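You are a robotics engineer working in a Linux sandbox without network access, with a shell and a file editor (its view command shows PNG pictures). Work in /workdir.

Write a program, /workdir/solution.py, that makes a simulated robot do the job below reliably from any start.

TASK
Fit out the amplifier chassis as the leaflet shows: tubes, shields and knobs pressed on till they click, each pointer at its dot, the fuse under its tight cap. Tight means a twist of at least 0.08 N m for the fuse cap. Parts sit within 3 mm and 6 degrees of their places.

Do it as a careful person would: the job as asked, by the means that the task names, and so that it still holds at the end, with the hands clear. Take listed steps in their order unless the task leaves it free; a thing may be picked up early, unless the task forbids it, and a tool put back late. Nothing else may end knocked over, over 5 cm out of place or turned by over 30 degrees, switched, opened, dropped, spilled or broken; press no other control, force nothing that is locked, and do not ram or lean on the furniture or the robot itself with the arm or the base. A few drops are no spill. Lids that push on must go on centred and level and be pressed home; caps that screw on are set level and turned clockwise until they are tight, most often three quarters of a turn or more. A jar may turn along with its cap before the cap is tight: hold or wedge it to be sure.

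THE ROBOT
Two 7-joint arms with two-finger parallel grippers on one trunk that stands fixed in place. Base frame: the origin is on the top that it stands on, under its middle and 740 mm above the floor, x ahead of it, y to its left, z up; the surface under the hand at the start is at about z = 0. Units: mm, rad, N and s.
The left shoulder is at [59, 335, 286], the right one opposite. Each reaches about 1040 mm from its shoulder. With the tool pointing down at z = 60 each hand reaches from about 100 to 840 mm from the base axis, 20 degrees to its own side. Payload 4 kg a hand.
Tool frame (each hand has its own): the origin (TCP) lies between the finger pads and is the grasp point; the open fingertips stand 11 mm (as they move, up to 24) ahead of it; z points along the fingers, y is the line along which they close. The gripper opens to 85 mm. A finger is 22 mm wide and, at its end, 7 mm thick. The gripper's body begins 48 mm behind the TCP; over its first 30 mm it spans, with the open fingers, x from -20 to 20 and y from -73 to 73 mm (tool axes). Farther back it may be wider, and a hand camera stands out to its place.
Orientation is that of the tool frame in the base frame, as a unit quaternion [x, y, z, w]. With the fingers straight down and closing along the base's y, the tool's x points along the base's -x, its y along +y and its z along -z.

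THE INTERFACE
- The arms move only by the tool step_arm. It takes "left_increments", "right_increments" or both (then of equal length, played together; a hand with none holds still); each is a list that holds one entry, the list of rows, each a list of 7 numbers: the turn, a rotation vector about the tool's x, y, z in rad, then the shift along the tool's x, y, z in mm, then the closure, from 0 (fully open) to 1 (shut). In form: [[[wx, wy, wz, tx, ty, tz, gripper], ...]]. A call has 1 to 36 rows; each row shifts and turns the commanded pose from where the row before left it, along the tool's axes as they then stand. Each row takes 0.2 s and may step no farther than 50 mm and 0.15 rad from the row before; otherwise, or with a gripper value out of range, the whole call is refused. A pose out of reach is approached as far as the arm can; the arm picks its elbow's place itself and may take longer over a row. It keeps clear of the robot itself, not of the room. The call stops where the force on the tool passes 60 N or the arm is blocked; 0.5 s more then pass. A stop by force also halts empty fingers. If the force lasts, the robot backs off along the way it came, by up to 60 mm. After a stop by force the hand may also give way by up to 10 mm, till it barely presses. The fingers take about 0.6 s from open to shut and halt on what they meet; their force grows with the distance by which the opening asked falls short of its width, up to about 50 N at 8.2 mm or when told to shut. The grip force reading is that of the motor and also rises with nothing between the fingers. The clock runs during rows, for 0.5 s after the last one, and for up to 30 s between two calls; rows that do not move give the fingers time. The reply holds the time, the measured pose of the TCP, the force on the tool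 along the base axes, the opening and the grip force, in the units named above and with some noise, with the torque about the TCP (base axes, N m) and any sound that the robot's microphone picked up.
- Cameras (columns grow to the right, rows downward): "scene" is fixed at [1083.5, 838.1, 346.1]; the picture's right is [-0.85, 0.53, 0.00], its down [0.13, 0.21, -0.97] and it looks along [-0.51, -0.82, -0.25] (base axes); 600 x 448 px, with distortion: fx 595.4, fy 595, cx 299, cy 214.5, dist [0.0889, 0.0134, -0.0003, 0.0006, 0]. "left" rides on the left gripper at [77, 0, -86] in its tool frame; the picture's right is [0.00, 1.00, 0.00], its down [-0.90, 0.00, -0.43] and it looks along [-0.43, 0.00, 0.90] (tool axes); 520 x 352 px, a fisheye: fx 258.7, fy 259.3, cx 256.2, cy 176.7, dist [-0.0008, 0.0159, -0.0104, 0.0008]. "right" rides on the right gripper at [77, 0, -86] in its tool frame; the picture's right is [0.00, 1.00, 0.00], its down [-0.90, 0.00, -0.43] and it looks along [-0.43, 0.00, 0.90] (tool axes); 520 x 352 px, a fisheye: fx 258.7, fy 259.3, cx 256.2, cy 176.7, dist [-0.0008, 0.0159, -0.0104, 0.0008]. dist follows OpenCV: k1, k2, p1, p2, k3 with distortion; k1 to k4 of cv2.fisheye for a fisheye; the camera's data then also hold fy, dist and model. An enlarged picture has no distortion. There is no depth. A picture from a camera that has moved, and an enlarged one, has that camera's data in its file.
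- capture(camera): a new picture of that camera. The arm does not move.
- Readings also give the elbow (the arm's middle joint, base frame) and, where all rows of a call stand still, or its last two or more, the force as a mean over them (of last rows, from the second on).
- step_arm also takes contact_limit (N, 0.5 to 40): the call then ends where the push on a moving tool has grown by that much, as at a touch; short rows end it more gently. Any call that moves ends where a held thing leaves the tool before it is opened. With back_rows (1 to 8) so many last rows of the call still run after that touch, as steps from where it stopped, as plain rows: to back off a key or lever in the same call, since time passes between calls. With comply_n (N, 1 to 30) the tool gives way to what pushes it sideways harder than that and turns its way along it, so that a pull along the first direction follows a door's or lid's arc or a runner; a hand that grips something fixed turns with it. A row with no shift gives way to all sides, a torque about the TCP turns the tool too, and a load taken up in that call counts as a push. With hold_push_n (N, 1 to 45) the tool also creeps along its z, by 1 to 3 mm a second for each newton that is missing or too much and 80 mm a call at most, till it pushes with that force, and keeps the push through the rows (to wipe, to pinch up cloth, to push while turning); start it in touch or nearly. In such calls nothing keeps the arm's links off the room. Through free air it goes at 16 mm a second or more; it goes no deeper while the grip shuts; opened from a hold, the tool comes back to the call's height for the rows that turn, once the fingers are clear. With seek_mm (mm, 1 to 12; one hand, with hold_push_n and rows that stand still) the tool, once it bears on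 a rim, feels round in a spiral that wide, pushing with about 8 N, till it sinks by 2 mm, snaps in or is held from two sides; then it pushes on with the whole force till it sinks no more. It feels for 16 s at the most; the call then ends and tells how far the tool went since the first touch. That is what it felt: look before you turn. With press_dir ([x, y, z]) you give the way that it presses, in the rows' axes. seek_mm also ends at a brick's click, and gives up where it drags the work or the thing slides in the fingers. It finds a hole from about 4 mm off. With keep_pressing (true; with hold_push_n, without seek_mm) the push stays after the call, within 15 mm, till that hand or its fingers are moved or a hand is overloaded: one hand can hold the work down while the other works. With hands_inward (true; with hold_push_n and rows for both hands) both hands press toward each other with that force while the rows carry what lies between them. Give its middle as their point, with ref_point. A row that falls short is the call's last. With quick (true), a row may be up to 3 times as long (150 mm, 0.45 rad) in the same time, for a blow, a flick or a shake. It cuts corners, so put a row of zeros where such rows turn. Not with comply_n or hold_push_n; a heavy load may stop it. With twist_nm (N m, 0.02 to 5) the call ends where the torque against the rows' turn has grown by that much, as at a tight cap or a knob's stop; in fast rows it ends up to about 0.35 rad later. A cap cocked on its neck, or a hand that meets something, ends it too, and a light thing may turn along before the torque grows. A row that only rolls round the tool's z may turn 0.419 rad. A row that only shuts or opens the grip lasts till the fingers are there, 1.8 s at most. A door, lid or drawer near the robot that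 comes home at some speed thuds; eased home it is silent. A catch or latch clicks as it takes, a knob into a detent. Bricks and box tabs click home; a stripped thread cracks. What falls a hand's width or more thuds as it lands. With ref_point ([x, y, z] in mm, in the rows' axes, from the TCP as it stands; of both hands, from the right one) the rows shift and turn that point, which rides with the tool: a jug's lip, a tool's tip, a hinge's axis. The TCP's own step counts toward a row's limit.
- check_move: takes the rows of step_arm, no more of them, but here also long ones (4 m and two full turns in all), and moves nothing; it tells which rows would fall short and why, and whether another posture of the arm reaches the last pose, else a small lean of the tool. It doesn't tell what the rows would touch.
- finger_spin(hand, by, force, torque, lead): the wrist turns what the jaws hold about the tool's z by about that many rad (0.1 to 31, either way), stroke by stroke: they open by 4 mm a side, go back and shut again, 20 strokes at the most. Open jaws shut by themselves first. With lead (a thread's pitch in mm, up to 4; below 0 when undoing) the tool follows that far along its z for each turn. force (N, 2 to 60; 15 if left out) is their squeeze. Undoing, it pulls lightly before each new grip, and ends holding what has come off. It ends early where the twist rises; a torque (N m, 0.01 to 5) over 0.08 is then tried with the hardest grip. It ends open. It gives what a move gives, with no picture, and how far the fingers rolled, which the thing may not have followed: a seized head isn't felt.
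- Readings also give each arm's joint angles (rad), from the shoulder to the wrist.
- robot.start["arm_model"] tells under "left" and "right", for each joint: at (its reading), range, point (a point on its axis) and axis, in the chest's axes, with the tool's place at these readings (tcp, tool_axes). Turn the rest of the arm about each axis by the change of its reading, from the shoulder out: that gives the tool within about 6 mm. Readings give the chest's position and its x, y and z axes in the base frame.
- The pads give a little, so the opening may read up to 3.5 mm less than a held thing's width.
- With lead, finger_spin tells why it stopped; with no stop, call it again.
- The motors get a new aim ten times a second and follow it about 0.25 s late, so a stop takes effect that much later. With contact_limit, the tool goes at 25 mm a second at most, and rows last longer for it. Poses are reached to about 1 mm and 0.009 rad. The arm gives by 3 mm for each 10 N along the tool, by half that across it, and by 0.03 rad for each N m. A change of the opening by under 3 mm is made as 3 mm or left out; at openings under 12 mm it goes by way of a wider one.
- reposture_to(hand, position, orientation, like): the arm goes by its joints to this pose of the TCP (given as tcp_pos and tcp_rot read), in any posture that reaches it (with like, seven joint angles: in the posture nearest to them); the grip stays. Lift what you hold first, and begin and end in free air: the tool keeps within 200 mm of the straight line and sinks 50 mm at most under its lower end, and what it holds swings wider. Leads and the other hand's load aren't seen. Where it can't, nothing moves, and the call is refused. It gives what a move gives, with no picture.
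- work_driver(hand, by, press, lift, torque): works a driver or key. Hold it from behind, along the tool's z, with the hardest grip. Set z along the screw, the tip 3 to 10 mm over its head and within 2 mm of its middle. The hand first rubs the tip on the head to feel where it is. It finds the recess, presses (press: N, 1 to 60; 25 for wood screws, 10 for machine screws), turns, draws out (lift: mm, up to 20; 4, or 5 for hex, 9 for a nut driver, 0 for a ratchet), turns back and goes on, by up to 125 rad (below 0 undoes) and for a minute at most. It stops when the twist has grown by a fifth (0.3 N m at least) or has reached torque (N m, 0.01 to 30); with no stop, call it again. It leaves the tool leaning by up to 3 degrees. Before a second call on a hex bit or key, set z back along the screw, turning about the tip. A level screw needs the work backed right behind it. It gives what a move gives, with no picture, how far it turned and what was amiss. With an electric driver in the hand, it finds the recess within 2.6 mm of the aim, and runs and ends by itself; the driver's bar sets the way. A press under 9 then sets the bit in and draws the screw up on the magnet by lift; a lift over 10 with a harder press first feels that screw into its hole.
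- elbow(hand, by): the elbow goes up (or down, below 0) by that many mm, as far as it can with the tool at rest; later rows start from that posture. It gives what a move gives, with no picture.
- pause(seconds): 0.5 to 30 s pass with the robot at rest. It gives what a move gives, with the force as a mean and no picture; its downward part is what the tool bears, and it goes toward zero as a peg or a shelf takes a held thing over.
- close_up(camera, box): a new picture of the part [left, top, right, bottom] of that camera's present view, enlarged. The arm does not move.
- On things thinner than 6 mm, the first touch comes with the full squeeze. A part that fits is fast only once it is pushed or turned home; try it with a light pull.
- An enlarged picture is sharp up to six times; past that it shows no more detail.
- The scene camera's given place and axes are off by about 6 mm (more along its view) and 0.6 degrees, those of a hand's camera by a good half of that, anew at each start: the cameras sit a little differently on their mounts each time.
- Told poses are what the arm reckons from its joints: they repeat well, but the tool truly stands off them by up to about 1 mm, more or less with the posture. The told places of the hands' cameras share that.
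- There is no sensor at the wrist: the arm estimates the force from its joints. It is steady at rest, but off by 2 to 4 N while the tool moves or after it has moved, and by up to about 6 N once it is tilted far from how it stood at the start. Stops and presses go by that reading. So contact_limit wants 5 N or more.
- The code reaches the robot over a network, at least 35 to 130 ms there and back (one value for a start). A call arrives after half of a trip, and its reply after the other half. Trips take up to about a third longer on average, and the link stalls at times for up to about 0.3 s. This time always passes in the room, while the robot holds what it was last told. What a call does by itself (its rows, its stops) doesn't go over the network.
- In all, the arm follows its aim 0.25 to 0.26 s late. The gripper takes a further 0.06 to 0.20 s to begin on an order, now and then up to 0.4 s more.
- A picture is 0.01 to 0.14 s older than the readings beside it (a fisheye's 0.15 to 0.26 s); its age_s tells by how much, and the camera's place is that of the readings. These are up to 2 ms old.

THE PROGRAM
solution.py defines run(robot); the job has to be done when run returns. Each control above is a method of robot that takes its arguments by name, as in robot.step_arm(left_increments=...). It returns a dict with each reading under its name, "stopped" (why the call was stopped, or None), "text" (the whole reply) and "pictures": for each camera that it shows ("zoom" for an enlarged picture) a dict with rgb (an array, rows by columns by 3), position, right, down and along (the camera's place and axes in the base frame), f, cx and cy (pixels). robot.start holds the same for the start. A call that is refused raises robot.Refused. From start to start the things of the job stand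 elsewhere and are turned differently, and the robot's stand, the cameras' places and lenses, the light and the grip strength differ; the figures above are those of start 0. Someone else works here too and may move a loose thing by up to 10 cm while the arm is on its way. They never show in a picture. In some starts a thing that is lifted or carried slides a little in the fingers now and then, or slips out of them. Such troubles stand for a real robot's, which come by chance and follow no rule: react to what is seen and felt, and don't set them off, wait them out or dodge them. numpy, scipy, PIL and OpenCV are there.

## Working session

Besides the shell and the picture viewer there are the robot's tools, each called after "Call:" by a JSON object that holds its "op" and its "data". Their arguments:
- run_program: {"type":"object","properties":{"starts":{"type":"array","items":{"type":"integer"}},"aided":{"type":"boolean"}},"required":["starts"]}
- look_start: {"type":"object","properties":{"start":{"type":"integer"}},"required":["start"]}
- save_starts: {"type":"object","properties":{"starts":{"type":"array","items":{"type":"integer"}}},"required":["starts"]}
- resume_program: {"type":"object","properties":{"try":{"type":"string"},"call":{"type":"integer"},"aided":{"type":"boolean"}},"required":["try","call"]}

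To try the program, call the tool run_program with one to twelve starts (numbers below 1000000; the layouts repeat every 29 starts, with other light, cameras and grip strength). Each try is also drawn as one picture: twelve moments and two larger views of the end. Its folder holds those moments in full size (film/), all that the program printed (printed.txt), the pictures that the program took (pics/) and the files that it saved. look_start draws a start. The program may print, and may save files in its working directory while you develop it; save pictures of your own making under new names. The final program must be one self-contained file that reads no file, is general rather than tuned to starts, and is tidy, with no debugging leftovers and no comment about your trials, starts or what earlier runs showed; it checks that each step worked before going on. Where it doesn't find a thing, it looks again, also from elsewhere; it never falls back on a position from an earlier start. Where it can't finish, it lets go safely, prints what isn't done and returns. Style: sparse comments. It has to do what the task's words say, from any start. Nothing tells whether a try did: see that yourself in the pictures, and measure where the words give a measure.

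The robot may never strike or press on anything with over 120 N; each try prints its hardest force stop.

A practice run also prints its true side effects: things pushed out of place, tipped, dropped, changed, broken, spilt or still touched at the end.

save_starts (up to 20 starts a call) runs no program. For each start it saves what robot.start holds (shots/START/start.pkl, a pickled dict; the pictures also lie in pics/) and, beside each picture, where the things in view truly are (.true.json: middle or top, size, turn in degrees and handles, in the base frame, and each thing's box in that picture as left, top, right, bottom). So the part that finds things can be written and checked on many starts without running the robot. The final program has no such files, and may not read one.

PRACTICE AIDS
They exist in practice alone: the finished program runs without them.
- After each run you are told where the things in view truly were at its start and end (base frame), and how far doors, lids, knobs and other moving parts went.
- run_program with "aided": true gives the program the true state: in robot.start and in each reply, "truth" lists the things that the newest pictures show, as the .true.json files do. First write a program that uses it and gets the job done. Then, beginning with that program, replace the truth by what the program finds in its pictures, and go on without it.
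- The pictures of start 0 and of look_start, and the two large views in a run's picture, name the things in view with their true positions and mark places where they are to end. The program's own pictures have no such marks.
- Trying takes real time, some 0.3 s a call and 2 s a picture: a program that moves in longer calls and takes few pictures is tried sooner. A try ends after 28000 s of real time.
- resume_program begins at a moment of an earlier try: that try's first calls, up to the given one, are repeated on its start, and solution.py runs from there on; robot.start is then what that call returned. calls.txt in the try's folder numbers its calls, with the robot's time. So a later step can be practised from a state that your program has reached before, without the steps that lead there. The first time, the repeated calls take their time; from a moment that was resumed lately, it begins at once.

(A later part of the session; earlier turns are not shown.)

View /workdir/v/m.png

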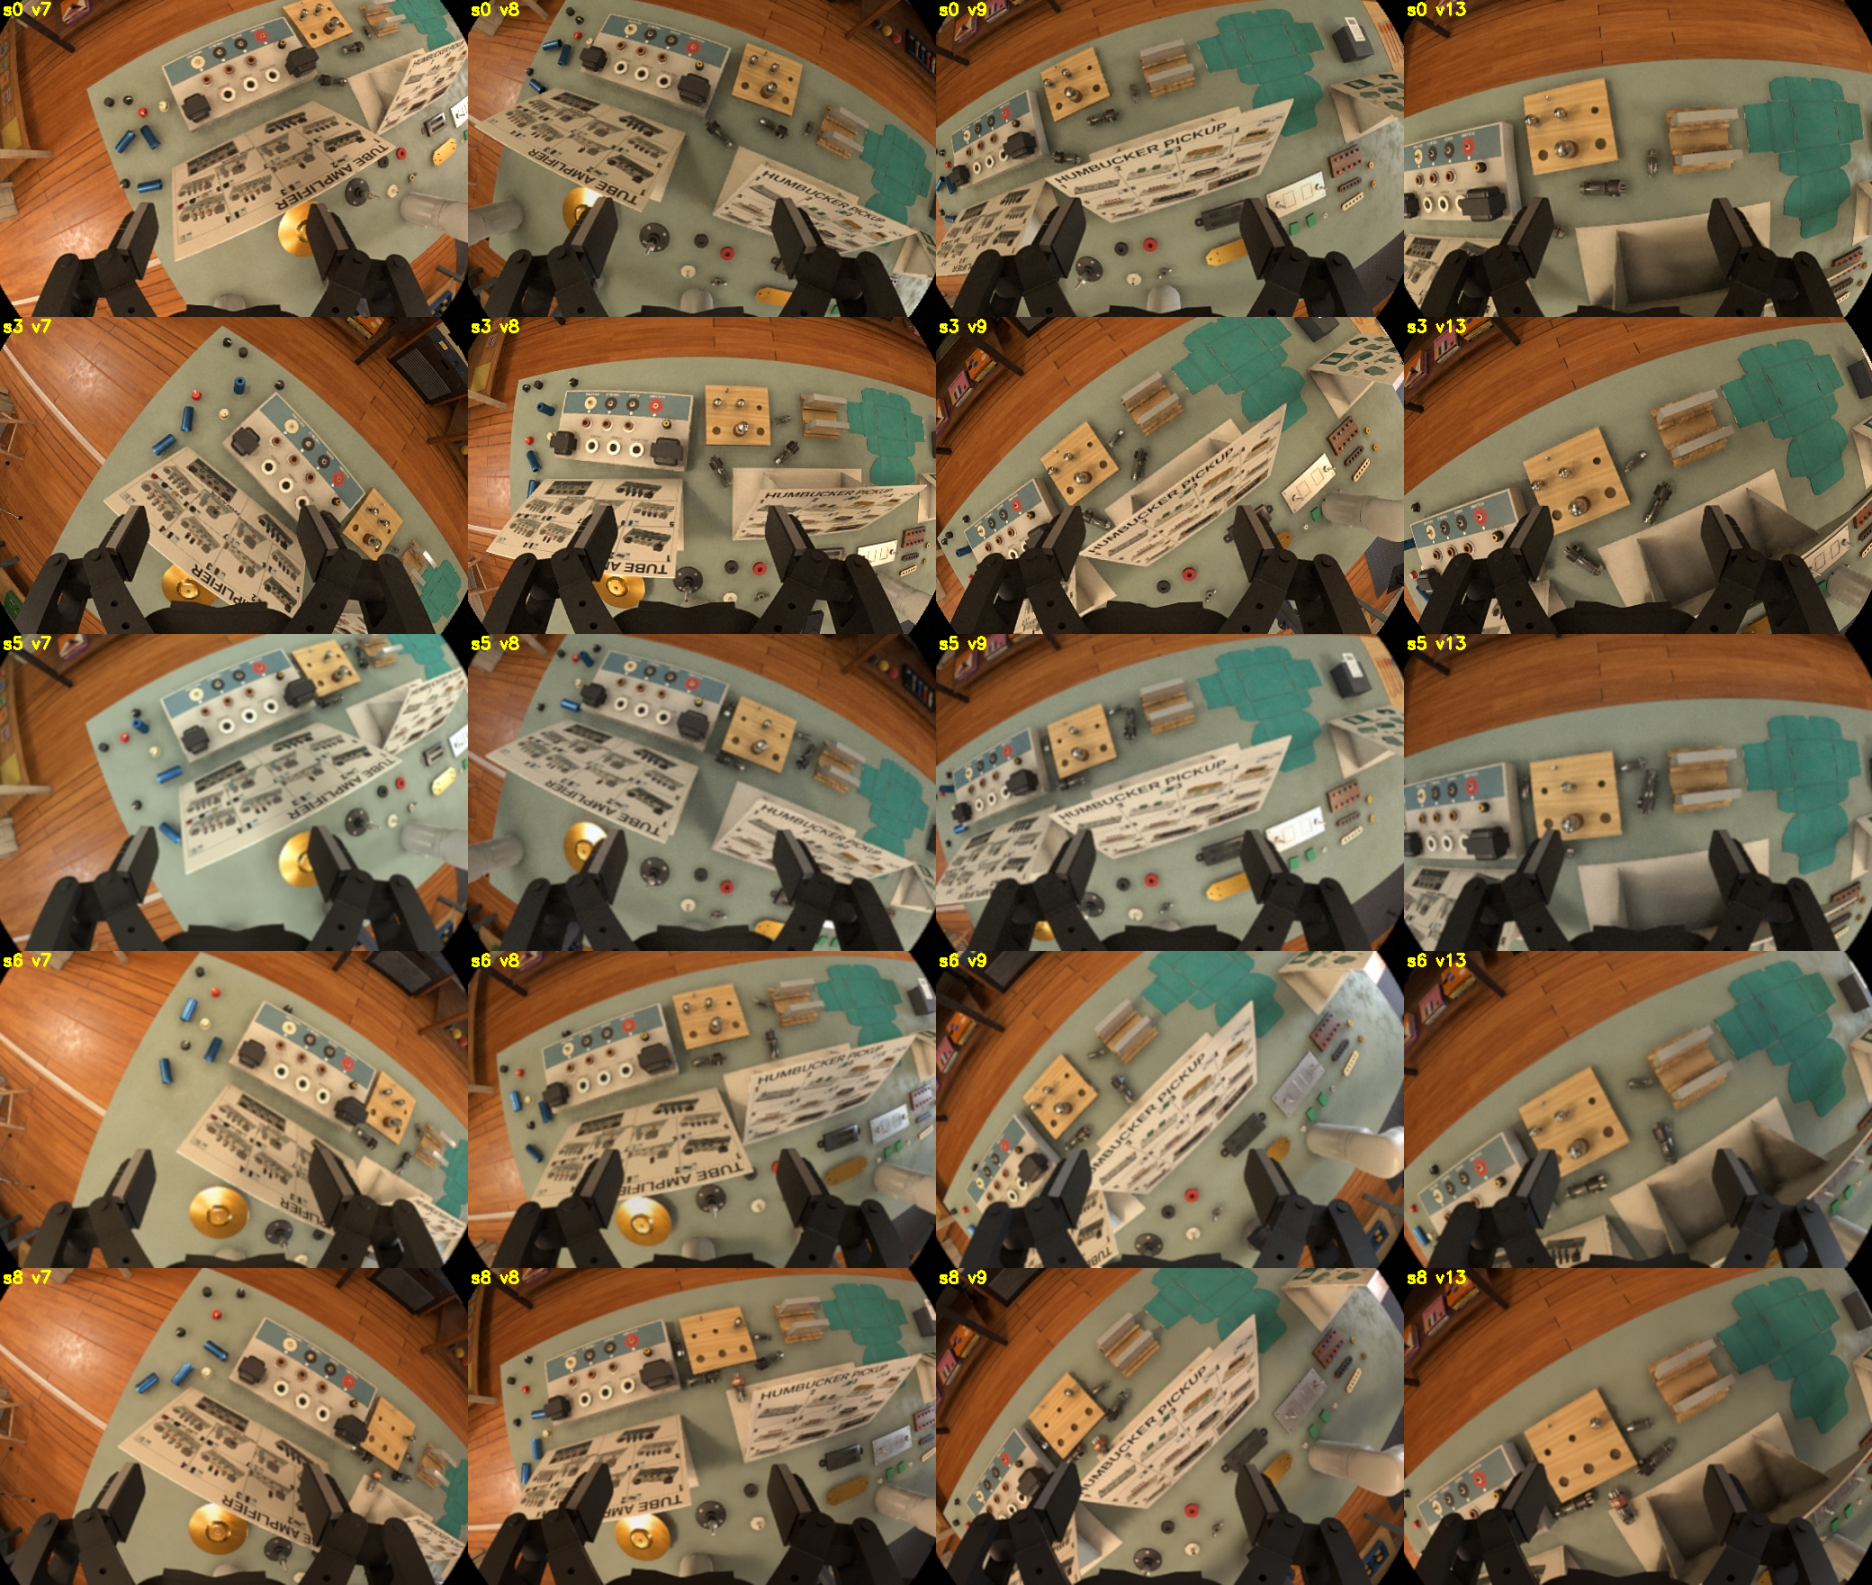

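Call:
{"op": "run_program", "data": {"starts": [12,13,14,15,16,17,18,19,20], "aided": true}}

```text
start 12: the program ran to its end; ended at 56 s after 39 calls; force stops 0; side effects: none; picture: runs/013_start12/film.png
truly, at the start (base frame, mm): amplifier chassis middle [697.0, 13.0, 58.0], turned 98.0 degrees; rectifier tube middle [559.0, -313.0, 16.0], turned 75.0 degrees; power tube middle [657.0, -419.0, 16.0], turned -115.0 degrees; power tube middle [499.0, -224.0, 16.0], turned -105.0 degrees; preamp tube middle [689.0, -339.0, 41.0], turned 90.0 degrees; preamp tube middle [688.0, -281.0, 41.0], turned 90.0 degrees; preamp tube middle [688.0, -223.0, 41.0], turned 90.0 degrees; tube shield middle [570.0, 259.0, 15.0], turned -71.0 degrees; tube shield middle [588.0, 387.0, 15.0], turned 1.0 degrees; tube shield middle [398.0, 402.0, 15.0], turned -132.0 degrees; fuse cap middle [756.0, 406.0, 12.0], turned 175.0 degrees; red pointer knob middle [548.0, 329.0, 9.0], turned 111.0 degrees; black pointer knob middle [750.0, 248.0, 9.0], turned -78.0 degrees; black pointer knob middle [646.0, 328.0, 9.0], turned 119.0 degrees; cream pointer knob middle [641.0, 247.0, 9.0], turned 62.0 degrees; amplifier leaflet middle [399.0, 80.0, 133.0], turned 91.0 degrees
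truly, at the end (base frame, mm): amplifier chassis middle [697.0, 13.0, 58.0], turned 98.0 degrees; cartridge fuse middle [730.0, -251.0, 22.0], turned 90.0 degrees; rectifier tube middle [559.0, -313.0, 16.0], turned 75.0 degrees; power tube middle [657.0, -419.0, 16.0], turned -115.0 degrees; power tube middle [499.0, -224.0, 16.0], turned -105.0 degrees; preamp tube middle [689.0, -339.0, 41.0], turned 90.0 degrees; preamp tube middle [688.0, -281.0, 41.0], turned 90.0 degrees; preamp tube middle [688.0, -223.0, 41.0], turned 90.0 degrees; tube shield middle [570.0, 259.0, 15.0], turned -71.0 degrees; tube shield middle [588.0, 387.0, 15.0], turned 1.0 degrees; tube shield middle [398.0, 402.0, 15.0], turned -132.0 degrees; fuse cap middle [756.0, 406.0, 12.0], turned 175.0 degrees; red pointer knob middle [548.0, 329.0, 9.0], turned 111.0 degrees; black pointer knob middle [750.0, 248.0, 9.0], turned -78.0 degrees; black pointer knob middle [646.0, 328.0, 9.0], turned 119.0 degrees; cream pointer knob middle [641.0, 247.0, 9.0], turned 62.0 degrees
chassis 0.75615793 [697.5  16.7   0. ] 8.0
chassis 0.72725755 [700.   11.7   0. ] 8.0
[700.15555327  11.4335832   -1.79772894] 7.762717865793861 0.9895287958115183

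start 13: the program ran to its end; ended at 49 s after 38 calls; force stops 0; side effects: none; picture: runs/013_start13/film.png
truly, at the start (base frame, mm): amplifier chassis middle [608.0, 413.0, 58.0], turned 91.0 degrees; cartridge fuse middle [722.0, 144.0, 22.0], turned 90.0 degrees; rectifier tube middle [615.0, 115.0, 48.0], turned 90.0 degrees; power tube middle [585.0, -25.0, 16.0], turned -90.0 degrees; power tube middle [559.0, 174.0, 16.0], turned 1.0 degrees; preamp tube middle [647.0, -28.0, 11.0], turned 45.0 degrees; preamp tube middle [680.0, 115.0, 41.0], turned 90.0 degrees; preamp tube middle [680.0, 173.0, 41.0], turned 90.0 degrees; tube shield middle [560.0, 650.0, 15.0], turned -24.0 degrees; tube shield middle [482.0, 746.0, 15.0], turned 85.0 degrees; tube shield middle [546.0, 784.0, 15.0], turned -114.0 degrees; fuse cap middle [796.0, 797.0, 12.0], turned -133.0 degrees; red pointer knob middle [659.0, 735.0, 9.0], turned 98.0 degrees; black pointer knob middle [737.0, 667.0, 9.0], turned 99.0 degrees; black pointer knob middle [635.0, 792.0, 9.0], turned -128.0 degrees; cream pointer knob middle [672.0, 664.0, 9.0], turned 167.0 degrees
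truly, at the end (base frame, mm): amplifier chassis middle [608.0, 413.0, 58.0], turned 91.0 degrees; cartridge fuse middle [722.0, 144.0, 22.0], turned 90.0 degrees; rectifier tube middle [615.0, 115.0, 48.0], turned 90.0 degrees; power tube middle [585.0, -25.0, 16.0], turned -90.0 degrees; power tube middle [559.0, 174.0, 16.0], turned 1.0 degrees; preamp tube middle [647.0, -28.0, 11.0], turned 45.0 degrees; preamp tube middle [680.0, 115.0, 41.0], turned 90.0 degrees; preamp tube middle [680.0, 173.0, 41.0], turned 90.0 degrees; tube shield middle [560.0, 650.0, 15.0], turned -24.0 degrees; tube shield middle [482.0, 746.0, 15.0], turned 85.0 degrees; tube shield middle [546.0, 784.0, 15.0], turned -114.0 degrees; fuse cap middle [796.0, 797.0, 12.0], turned -133.0 degrees; red pointer knob middle [659.0, 735.0, 9.0], turned 98.0 degrees; black pointer knob middle [737.0, 667.0, 9.0], turned 99.0 degrees; black pointer knob middle [635.0, 792.0, 9.0], turned -128.0 degrees; cream pointer knob middle [672.0, 664.0, 9.0], turned 167.0 degrees
chassis 0.6318515 [607.5 419.6   0. ] 0.0
chassis 0.73226744 [607.5 417.1   0. ] 1.5000000000000002
[606.81531192 417.88506454   2.6892354 ] 1.1137959974736067 0.9719387755102041

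start 14: the program ran to its end; ended at 56 s after 39 calls; force stops 0; side effects: none; picture: runs/013_start14/film.png
truly, at the start (base frame, mm): amplifier chassis middle [700.0, 70.0, 58.0], turned 90.0 degrees; cartridge fuse middle [828.0, -245.0, 22.0], turned 88.0 degrees; rectifier tube middle [658.0, -286.0, 16.0], turned 172.0 degrees; power tube middle [702.0, -379.0, 16.0], turned -104.0 degrees; power tube middle [555.0, -96.0, 16.0], turned -37.0 degrees; preamp tube middle [782.0, -370.0, 11.0], turned 176.0 degrees; preamp tube middle [785.0, -272.0, 41.0], turned 88.0 degrees; preamp tube middle [787.0, -214.0, 41.0], turned 88.0 degrees; tube shield middle [628.0, 281.0, 15.0], turned -4.0 degrees; tube shield middle [595.0, 365.0, 15.0], turned -110.0 degrees; tube shield middle [600.0, 465.0, 15.0], turned 41.0 degrees; fuse cap middle [748.0, 403.0, 12.0], turned -112.0 degrees; red pointer knob middle [682.0, 389.0, 9.0], turned 151.0 degrees; black pointer knob middle [832.0, 294.0, 9.0], turned -59.0 degrees; black pointer knob middle [774.0, 458.0, 9.0], turned -88.0 degrees; cream pointer knob middle [765.0, 331.0, 9.0], turned -21.0 degrees
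truly, at the end (base frame, mm): amplifier chassis middle [700.0, 70.0, 58.0], turned 90.0 degrees; cartridge fuse middle [828.0, -245.0, 22.0], turned 88.0 degrees; rectifier tube middle [658.0, -286.0, 16.0], turned 172.0 degrees; power tube middle [702.0, -379.0, 16.0], turned -104.0 degrees; power tube middle [555.0, -96.0, 16.0], turned -37.0 degrees; preamp tube middle [782.0, -370.0, 11.0], turned 176.0 degrees; preamp tube middle [785.0, -272.0, 41.0], turned 88.0 degrees; preamp tube middle [787.0, -214.0, 41.0], turned 88.0 degrees; tube shield middle [628.0, 281.0, 15.0], turned -4.0 degrees; tube shield middle [595.0, 365.0, 15.0], turned -110.0 degrees; tube shield middle [600.0, 465.0, 15.0], turned 41.0 degrees; fuse cap middle [748.0, 403.0, 12.0], turned -112.0 degrees; red pointer knob middle [682.0, 389.0, 9.0], turned 151.0 degrees; black pointer knob middle [832.0, 294.0, 9.0], turned -59.0 degrees; black pointer knob middle [774.0, 458.0, 9.0], turned -88.0 degrees; cream pointer knob middle [765.0, 331.0, 9.0], turned -21.0 degrees
chassis 0.8015787 [700.   71.5   0. ] 0.0
chassis 0.73415494 [700.   69.7   0. ] 0.0
[701.88949197  69.79551049  -0.72334107] -0.0780969579319028 0.9922879177377892

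start 15: the program ran to its end; ended at 48 s after 38 calls; force stops 0; side effects: none; picture: runs/013_start15/film.png
truly, at the start (base frame, mm): amplifier chassis middle [587.0, 476.0, 58.0], turned 88.0 degrees; cartridge fuse middle [695.0, 208.0, 22.0], turned 94.0 degrees; rectifier tube middle [512.0, 132.0, 16.0], turned -89.0 degrees; power tube middle [595.0, 113.0, 54.0], turned 94.0 degrees; power tube middle [433.0, 252.0, 16.0], turned -29.0 degrees; preamp tube middle [586.0, 20.0, 11.0], turned 75.0 degrees; preamp tube middle [656.0, 176.0, 41.0], turned 94.0 degrees; preamp tube middle [651.0, 234.0, 41.0], turned 94.0 degrees; tube shield middle [642.0, 746.0, 32.0], turned 87.0 degrees; tube shield middle [526.0, 789.0, 32.0], turned 97.0 degrees; tube shield middle [395.0, 831.0, 15.0], turned -16.0 degrees; fuse cap middle [711.0, 794.0, 12.0], turned -65.0 degrees; red pointer knob middle [517.0, 721.0, 9.0], turned 136.0 degrees; black pointer knob middle [713.0, 714.0, 9.0], turned 45.0 degrees; black pointer knob middle [607.0, 809.0, 9.0], turned 100.0 degrees; cream pointer knob middle [573.0, 721.0, 9.0], turned -32.0 degrees
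truly, at the end (base frame, mm): amplifier chassis middle [587.0, 476.0, 58.0], turned 88.0 degrees; cartridge fuse middle [695.0, 208.0, 22.0], turned 94.0 degrees; rectifier tube middle [512.0, 132.0, 16.0], turned -89.0 degrees; power tube middle [595.0, 113.0, 54.0], turned 94.0 degrees; power tube middle [433.0, 252.0, 16.0], turned -29.0 degrees; preamp tube middle [586.0, 20.0, 11.0], turned 75.0 degrees; preamp tube middle [656.0, 176.0, 41.0], turned 94.0 degrees; preamp tube middle [651.0, 234.0, 41.0], turned 94.0 degrees; tube shield middle [642.0, 746.0, 32.0], turned 87.0 degrees; tube shield middle [526.0, 789.0, 32.0], turned 97.0 degrees; tube shield middle [395.0, 831.0, 15.0], turned -16.0 degrees; fuse cap middle [711.0, 794.0, 12.0], turned -65.0 degrees; red pointer knob middle [517.0, 721.0, 9.0], turned 136.0 degrees; black pointer knob middle [713.0, 714.0, 9.0], turned 45.0 degrees; black pointer knob middle [607.0, 809.0, 9.0], turned 100.0 degrees; cream pointer knob middle [573.0, 721.0, 9.0], turned -32.0 degrees
chassis 0.47543868 [590.  473.8   0. ] -1.5000000000000002
chassis 0.7240667 [592.5 473.6   0. ] -1.5000000000000002
[592.49206055 473.29592346   4.54203917] -1.5994082403345113 0.9897959183673469

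start 16: the program ran to its end; ended at 54 s after 39 calls; force stops 0; side effects: none; picture: runs/013_start16/film.png
truly, at the start (base frame, mm): amplifier chassis middle [713.0, 28.0, 58.0], turned 94.0 degrees; cartridge fuse middle [751.0, -286.0, 22.0], turned 81.0 degrees; rectifier tube middle [640.0, -297.0, 48.0], turned 81.0 degrees; power tube middle [631.0, -354.0, 54.0], turned 81.0 degrees; power tube middle [565.0, -124.0, 16.0], turned -29.0 degrees; preamp tube middle [695.0, -365.0, 41.0], turned 81.0 degrees; preamp tube middle [704.0, -308.0, 41.0], turned 81.0 degrees; preamp tube middle [714.0, -250.0, 41.0], turned 81.0 degrees; tube shield middle [545.0, 187.0, 15.0], turned 177.0 degrees; tube shield middle [548.0, 281.0, 15.0], turned -89.0 degrees; tube shield middle [518.0, 379.0, 15.0], turned 5.0 degrees; fuse cap middle [698.0, 285.0, 12.0], turned 159.0 degrees; red pointer knob middle [653.0, 346.0, 9.0], turned -162.0 degrees; black pointer knob middle [755.0, 276.0, 9.0], turned 16.0 degrees; black pointer knob middle [737.0, 373.0, 9.0], turned 136.0 degrees; cream pointer knob middle [600.0, 273.0, 9.0], turned -177.0 degrees
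truly, at the end (base frame, mm): amplifier chassis middle [713.0, 28.0, 58.0], turned 94.0 degrees; cartridge fuse middle [751.0, -286.0, 22.0], turned 81.0 degrees; rectifier tube middle [640.0, -297.0, 48.0], turned 81.0 degrees; power tube middle [631.0, -354.0, 54.0], turned 81.0 degrees; power tube middle [565.0, -124.0, 16.0], turned -29.0 degrees; preamp tube middle [695.0, -365.0, 41.0], turned 81.0 degrees; preamp tube middle [704.0, -308.0, 41.0], turned 81.0 degrees; preamp tube middle [714.0, -250.0, 41.0], turned 81.0 degrees; tube shield middle [545.0, 187.0, 15.0], turned 177.0 degrees; tube shield middle [548.0, 281.0, 15.0], turned -89.0 degrees; tube shield middle [518.0, 379.0, 15.0], turned 5.0 degrees; fuse cap middle [698.0, 285.0, 12.0], turned 159.0 degrees; red pointer knob middle [653.0, 346.0, 9.0], turned -162.0 degrees; black pointer knob middle [755.0, 276.0, 9.0], turned 16.0 degrees; black pointer knob middle [737.0, 373.0, 9.0], turned 136.0 degrees; cream pointer knob middle [600.0, 273.0, 9.0], turned -177.0 degrees
chassis 0.7433115 [715.   32.4   0. ] 3.0000000000000004
chassis 0.6827981 [715.   26.5   0. ] 3.0000000000000004
[716.71944516  26.87517794  -5.68194295] 3.6718933196775145 0.9895833333333334

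start 17: the program ran to its end; ended at 53 s after 39 calls; force stops 0; side effects: none; picture: runs/013_start17/film.png
truly, at the start (base frame, mm): amplifier chassis middle [665.0, 83.0, 58.0], turned 92.0 degrees; cartridge fuse middle [772.0, -206.0, 22.0], turned 90.0 degrees; rectifier tube middle [568.0, -260.0, 17.0], turned 90.0 degrees; power tube middle [679.0, -365.0, 16.0], turned -31.0 degrees; power tube middle [583.0, -159.0, 16.0], turned -11.0 degrees; preamp tube middle [753.0, -351.0, 11.0], turned -67.0 degrees; preamp tube middle [730.0, -235.0, 41.0], turned 90.0 degrees; preamp tube middle [708.0, -136.0, 11.0], turned -173.0 degrees; tube shield middle [634.0, 326.0, 15.0], turned -164.0 degrees; tube shield middle [633.0, 398.0, 15.0], turned 158.0 degrees; tube shield middle [463.0, 429.0, 15.0], turned -11.0 degrees; fuse cap middle [776.0, 480.0, 12.0], turned -149.0 degrees; red pointer knob middle [744.0, 394.0, 9.0], turned 137.0 degrees; black pointer knob middle [805.0, 323.0, 9.0], turned -67.0 degrees; black pointer knob middle [802.0, 399.0, 9.0], turned 123.0 degrees; cream pointer knob middle [726.0, 332.0, 9.0], turned 62.0 degrees
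truly, at the end (base frame, mm): amplifier chassis middle [665.0, 83.0, 58.0], turned 92.0 degrees; cartridge fuse middle [772.0, -206.0, 22.0], turned 90.0 degrees; rectifier tube middle [568.0, -260.0, 17.0], turned 90.0 degrees; power tube middle [679.0, -365.0, 16.0], turned -31.0 degrees; power tube middle [583.0, -159.0, 16.0], turned -11.0 degrees; preamp tube middle [753.0, -351.0, 11.0], turned -67.0 degrees; preamp tube middle [730.0, -235.0, 41.0], turned 90.0 degrees; preamp tube middle [708.0, -136.0, 11.0], turned -173.0 degrees; tube shield middle [634.0, 326.0, 15.0], turned -164.0 degrees; tube shield middle [633.0, 398.0, 15.0], turned 158.0 degrees; tube shield middle [463.0, 429.0, 15.0], turned -11.0 degrees; fuse cap middle [776.0, 480.0, 12.0], turned -149.0 degrees; red pointer knob middle [744.0, 394.0, 9.0], turned 137.0 degrees; black pointer knob middle [805.0, 323.0, 9.0], turned -67.0 degrees; black pointer knob middle [802.0, 399.0, 9.0], turned 123.0 degrees; cream pointer knob middle [726.0, 332.0, 9.0], turned 62.0 degrees
chassis 0.76053464 [667.5  84.1   0. ] 1.5000000000000002
chassis 0.7294126 [667.5  84.2   0. ] 1.5000000000000002
[668.1734252   83.71605514  -1.47305838] 1.2765015529925428 0.9922279792746114

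start 18: the program ran to its end; ended at 62 s after 39 calls; force stops 0; side effects: none; picture: runs/013_start18/film.png
truly, at the start (base frame, mm): amplifier chassis middle [648.0, 26.0, 58.0], turned 83.0 degrees; cartridge fuse middle [736.0, -247.0, 22.0], turned 93.0 degrees; rectifier tube middle [556.0, -260.0, 16.0], turned 15.0 degrees; power tube middle [608.0, -435.0, 16.0], turned -136.0 degrees; power tube middle [627.0, -225.0, 54.0], turned 93.0 degrees; preamp tube middle [686.0, -415.0, 11.0], turned 49.0 degrees; preamp tube middle [695.0, -279.0, 41.0], turned 93.0 degrees; preamp tube middle [692.0, -221.0, 41.0], turned 93.0 degrees; tube shield middle [582.0, 264.0, 15.0], turned 138.0 degrees; tube shield middle [522.0, 339.0, 32.0], turned 83.0 degrees; tube shield middle [472.0, 399.0, 15.0], turned 12.0 degrees; fuse cap middle [747.0, 407.0, 12.0], turned 28.0 degrees; red pointer knob middle [744.0, 347.0, 9.0], turned 113.0 degrees; black pointer knob middle [808.0, 222.0, 9.0], turned -126.0 degrees; black pointer knob middle [595.0, 351.0, 9.0], turned -172.0 degrees; cream pointer knob middle [720.0, 277.0, 9.0], turned 70.0 degrees
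truly, at the end (base frame, mm): amplifier chassis middle [648.0, 26.0, 58.0], turned 83.0 degrees; cartridge fuse middle [736.0, -247.0, 22.0], turned 93.0 degrees; rectifier tube middle [556.0, -260.0, 16.0], turned 15.0 degrees; power tube middle [608.0, -435.0, 16.0], turned -136.0 degrees; power tube middle [627.0, -225.0, 54.0], turned 93.0 degrees; preamp tube middle [686.0, -415.0, 11.0], turned 49.0 degrees; preamp tube middle [695.0, -279.0, 41.0], turned 93.0 degrees; preamp tube middle [692.0, -221.0, 41.0], turned 93.0 degrees; tube shield middle [582.0, 264.0, 15.0], turned 138.0 degrees; tube shield middle [522.0, 339.0, 32.0], turned 83.0 degrees; tube shield middle [472.0, 399.0, 15.0], turned 12.0 degrees; fuse cap middle [747.0, 407.0, 12.0], turned 28.0 degrees; red pointer knob middle [744.0, 347.0, 9.0], turned 113.0 degrees; black pointer knob middle [808.0, 222.0, 9.0], turned -126.0 degrees; black pointer knob middle [595.0, 351.0, 9.0], turned -172.0 degrees; cream pointer knob middle [720.0, 277.0, 9.0], turned 70.0 degrees
chassis 0.72589743 [650.   32.1   0. ] -6.500000000000026
chassis 0.70475715 [650.  29.   0.] -6.500000000000026
[651.15951399  26.57398539  -6.79608555] -6.87910419111686 0.9923469387755102

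start 19: the program ran to its end; ended at 51 s after 38 calls; force stops 0; side effects: none; picture: runs/013_start19/film.png
truly, at the start (base frame, mm): amplifier chassis middle [649.0, 368.0, 58.0], turned 84.0 degrees; rectifier tube middle [636.0, 42.0, 48.0], turned 93.0 degrees; power tube middle [556.0, 31.0, 16.0], turned -159.0 degrees; power tube middle [633.0, 100.0, 54.0], turned 93.0 degrees; preamp tube middle [691.0, -90.0, 11.0], turned -3.0 degrees; preamp tube middle [701.0, 45.0, 41.0], turned 93.0 degrees; preamp tube middle [698.0, 103.0, 41.0], turned 93.0 degrees; tube shield middle [556.0, 623.0, 15.0], turned 126.0 degrees; tube shield middle [551.0, 693.0, 32.0], turned 76.0 degrees; tube shield middle [494.0, 718.0, 15.0], turned -91.0 degrees; fuse cap middle [722.0, 656.0, 12.0], turned 150.0 degrees; red pointer knob middle [627.0, 649.0, 9.0], turned 87.0 degrees; black pointer knob middle [720.0, 594.0, 9.0], turned 69.0 degrees; black pointer knob middle [732.0, 779.0, 9.0], turned 174.0 degrees; cream pointer knob middle [639.0, 602.0, 9.0], turned 175.0 degrees; amplifier leaflet middle [398.0, 418.0, 133.0], turned 90.0 degrees
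truly, at the end (base frame, mm): amplifier chassis middle [649.0, 368.0, 58.0], turned 84.0 degrees; cartridge fuse middle [741.0, 76.0, 22.0], turned 93.0 degrees; rectifier tube middle [636.0, 42.0, 48.0], turned 93.0 degrees; power tube middle [556.0, 31.0, 16.0], turned -159.0 degrees; power tube middle [633.0, 100.0, 54.0], turned 93.0 degrees; preamp tube middle [691.0, -90.0, 11.0], turned -3.0 degrees; preamp tube middle [701.0, 45.0, 41.0], turned 93.0 degrees; preamp tube middle [698.0, 103.0, 41.0], turned 93.0 degrees; tube shield middle [556.0, 623.0, 15.0], turned 126.0 degrees; tube shield middle [551.0, 693.0, 32.0], turned 76.0 degrees; tube shield middle [494.0, 718.0, 15.0], turned -91.0 degrees; fuse cap middle [722.0, 656.0, 12.0], turned 150.0 degrees; red pointer knob middle [627.0, 649.0, 9.0], turned 87.0 degrees; black pointer knob middle [720.0, 594.0, 9.0], turned 69.0 degrees; black pointer knob middle [732.0, 779.0, 9.0], turned 174.0 degrees; cream pointer knob middle [639.0, 602.0, 9.0], turned 175.0 degrees
truly, parts that move: teal tape mailer tuck flap turns from 90 (shut) to 0 (open) degrees: -0 at the start, -0 to -0 on the way, -0 at the end
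chassis 0.72952324 [652.5 374.    0. ] -6.500000000000026
chassis 0.75073487 [652.5 370.    0. ] -6.500000000000026
[653.092465   371.00976839   7.9649181 ] -6.10558704207522 0.9107142857142857

start 20: the program ran to its end; ended at 57 s after 39 calls; force stops 0; side effects: none; picture: runs/013_start20/film.png
truly, at the start (base frame, mm): amplifier chassis middle [666.0, 73.0, 58.0], turned 90.0 degrees; cartridge fuse middle [772.0, -206.0, 22.0], turned 90.0 degrees; rectifier tube middle [665.0, -235.0, 48.0], turned 90.0 degrees; power tube middle [652.0, -368.0, 16.0], turned -9.0 degrees; power tube middle [665.0, -177.0, 54.0], turned 90.0 degrees; preamp tube middle [714.0, -340.0, 11.0], turned -156.0 degrees; preamp tube middle [730.0, -235.0, 41.0], turned 90.0 degrees; preamp tube middle [730.0, -131.0, 11.0], turned 78.0 degrees; tube shield middle [650.0, 360.0, 15.0], turned -96.0 degrees; tube shield middle [503.0, 397.0, 15.0], turned 153.0 degrees; tube shield middle [610.0, 484.0, 15.0], turned 34.0 degrees; fuse cap middle [788.0, 448.0, 12.0], turned 113.0 degrees; red pointer knob middle [595.0, 387.0, 9.0], turned 92.0 degrees; black pointer knob middle [797.0, 300.0, 9.0], turned 126.0 degrees; black pointer knob middle [756.0, 395.0, 9.0], turned 140.0 degrees; cream pointer knob middle [704.0, 320.0, 9.0], turned 61.0 degrees
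truly, at the end (base frame, mm): amplifier chassis middle [666.0, 73.0, 58.0], turned 90.0 degrees; cartridge fuse middle [772.0, -206.0, 22.0], turned 90.0 degrees; rectifier tube middle [665.0, -235.0, 48.0], turned 90.0 degrees; power tube middle [652.0, -368.0, 16.0], turned -9.0 degrees; power tube middle [665.0, -177.0, 54.0], turned 90.0 degrees; preamp tube middle [714.0, -340.0, 11.0], turned -156.0 degrees; preamp tube middle [730.0, -235.0, 41.0], turned 90.0 degrees; preamp tube middle [730.0, -131.0, 11.0], turned 78.0 degrees; tube shield middle [650.0, 360.0, 15.0], turned -96.0 degrees; tube shield middle [503.0, 397.0, 15.0], turned 153.0 degrees; tube shield middle [610.0, 484.0, 15.0], turned 34.0 degrees; fuse cap middle [788.0, 448.0, 12.0], turned 113.0 degrees; red pointer knob middle [595.0, 387.0, 9.0], turned 92.0 degrees; black pointer knob middle [797.0, 300.0, 9.0], turned 126.0 degrees; black pointer knob middle [756.0, 395.0, 9.0], turned 140.0 degrees; cream pointer knob middle [704.0, 320.0, 9.0], turned 61.0 degrees
chassis 0.74613583 [667.5  72.1   0. ] 0.0
chassis 0.6887814 [667.5  72.    0. ] 0.0
[6.67696300e+02 7.06269282e+01 4.06251486e-01] 0.261113299391079 0.9300518134715026
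```

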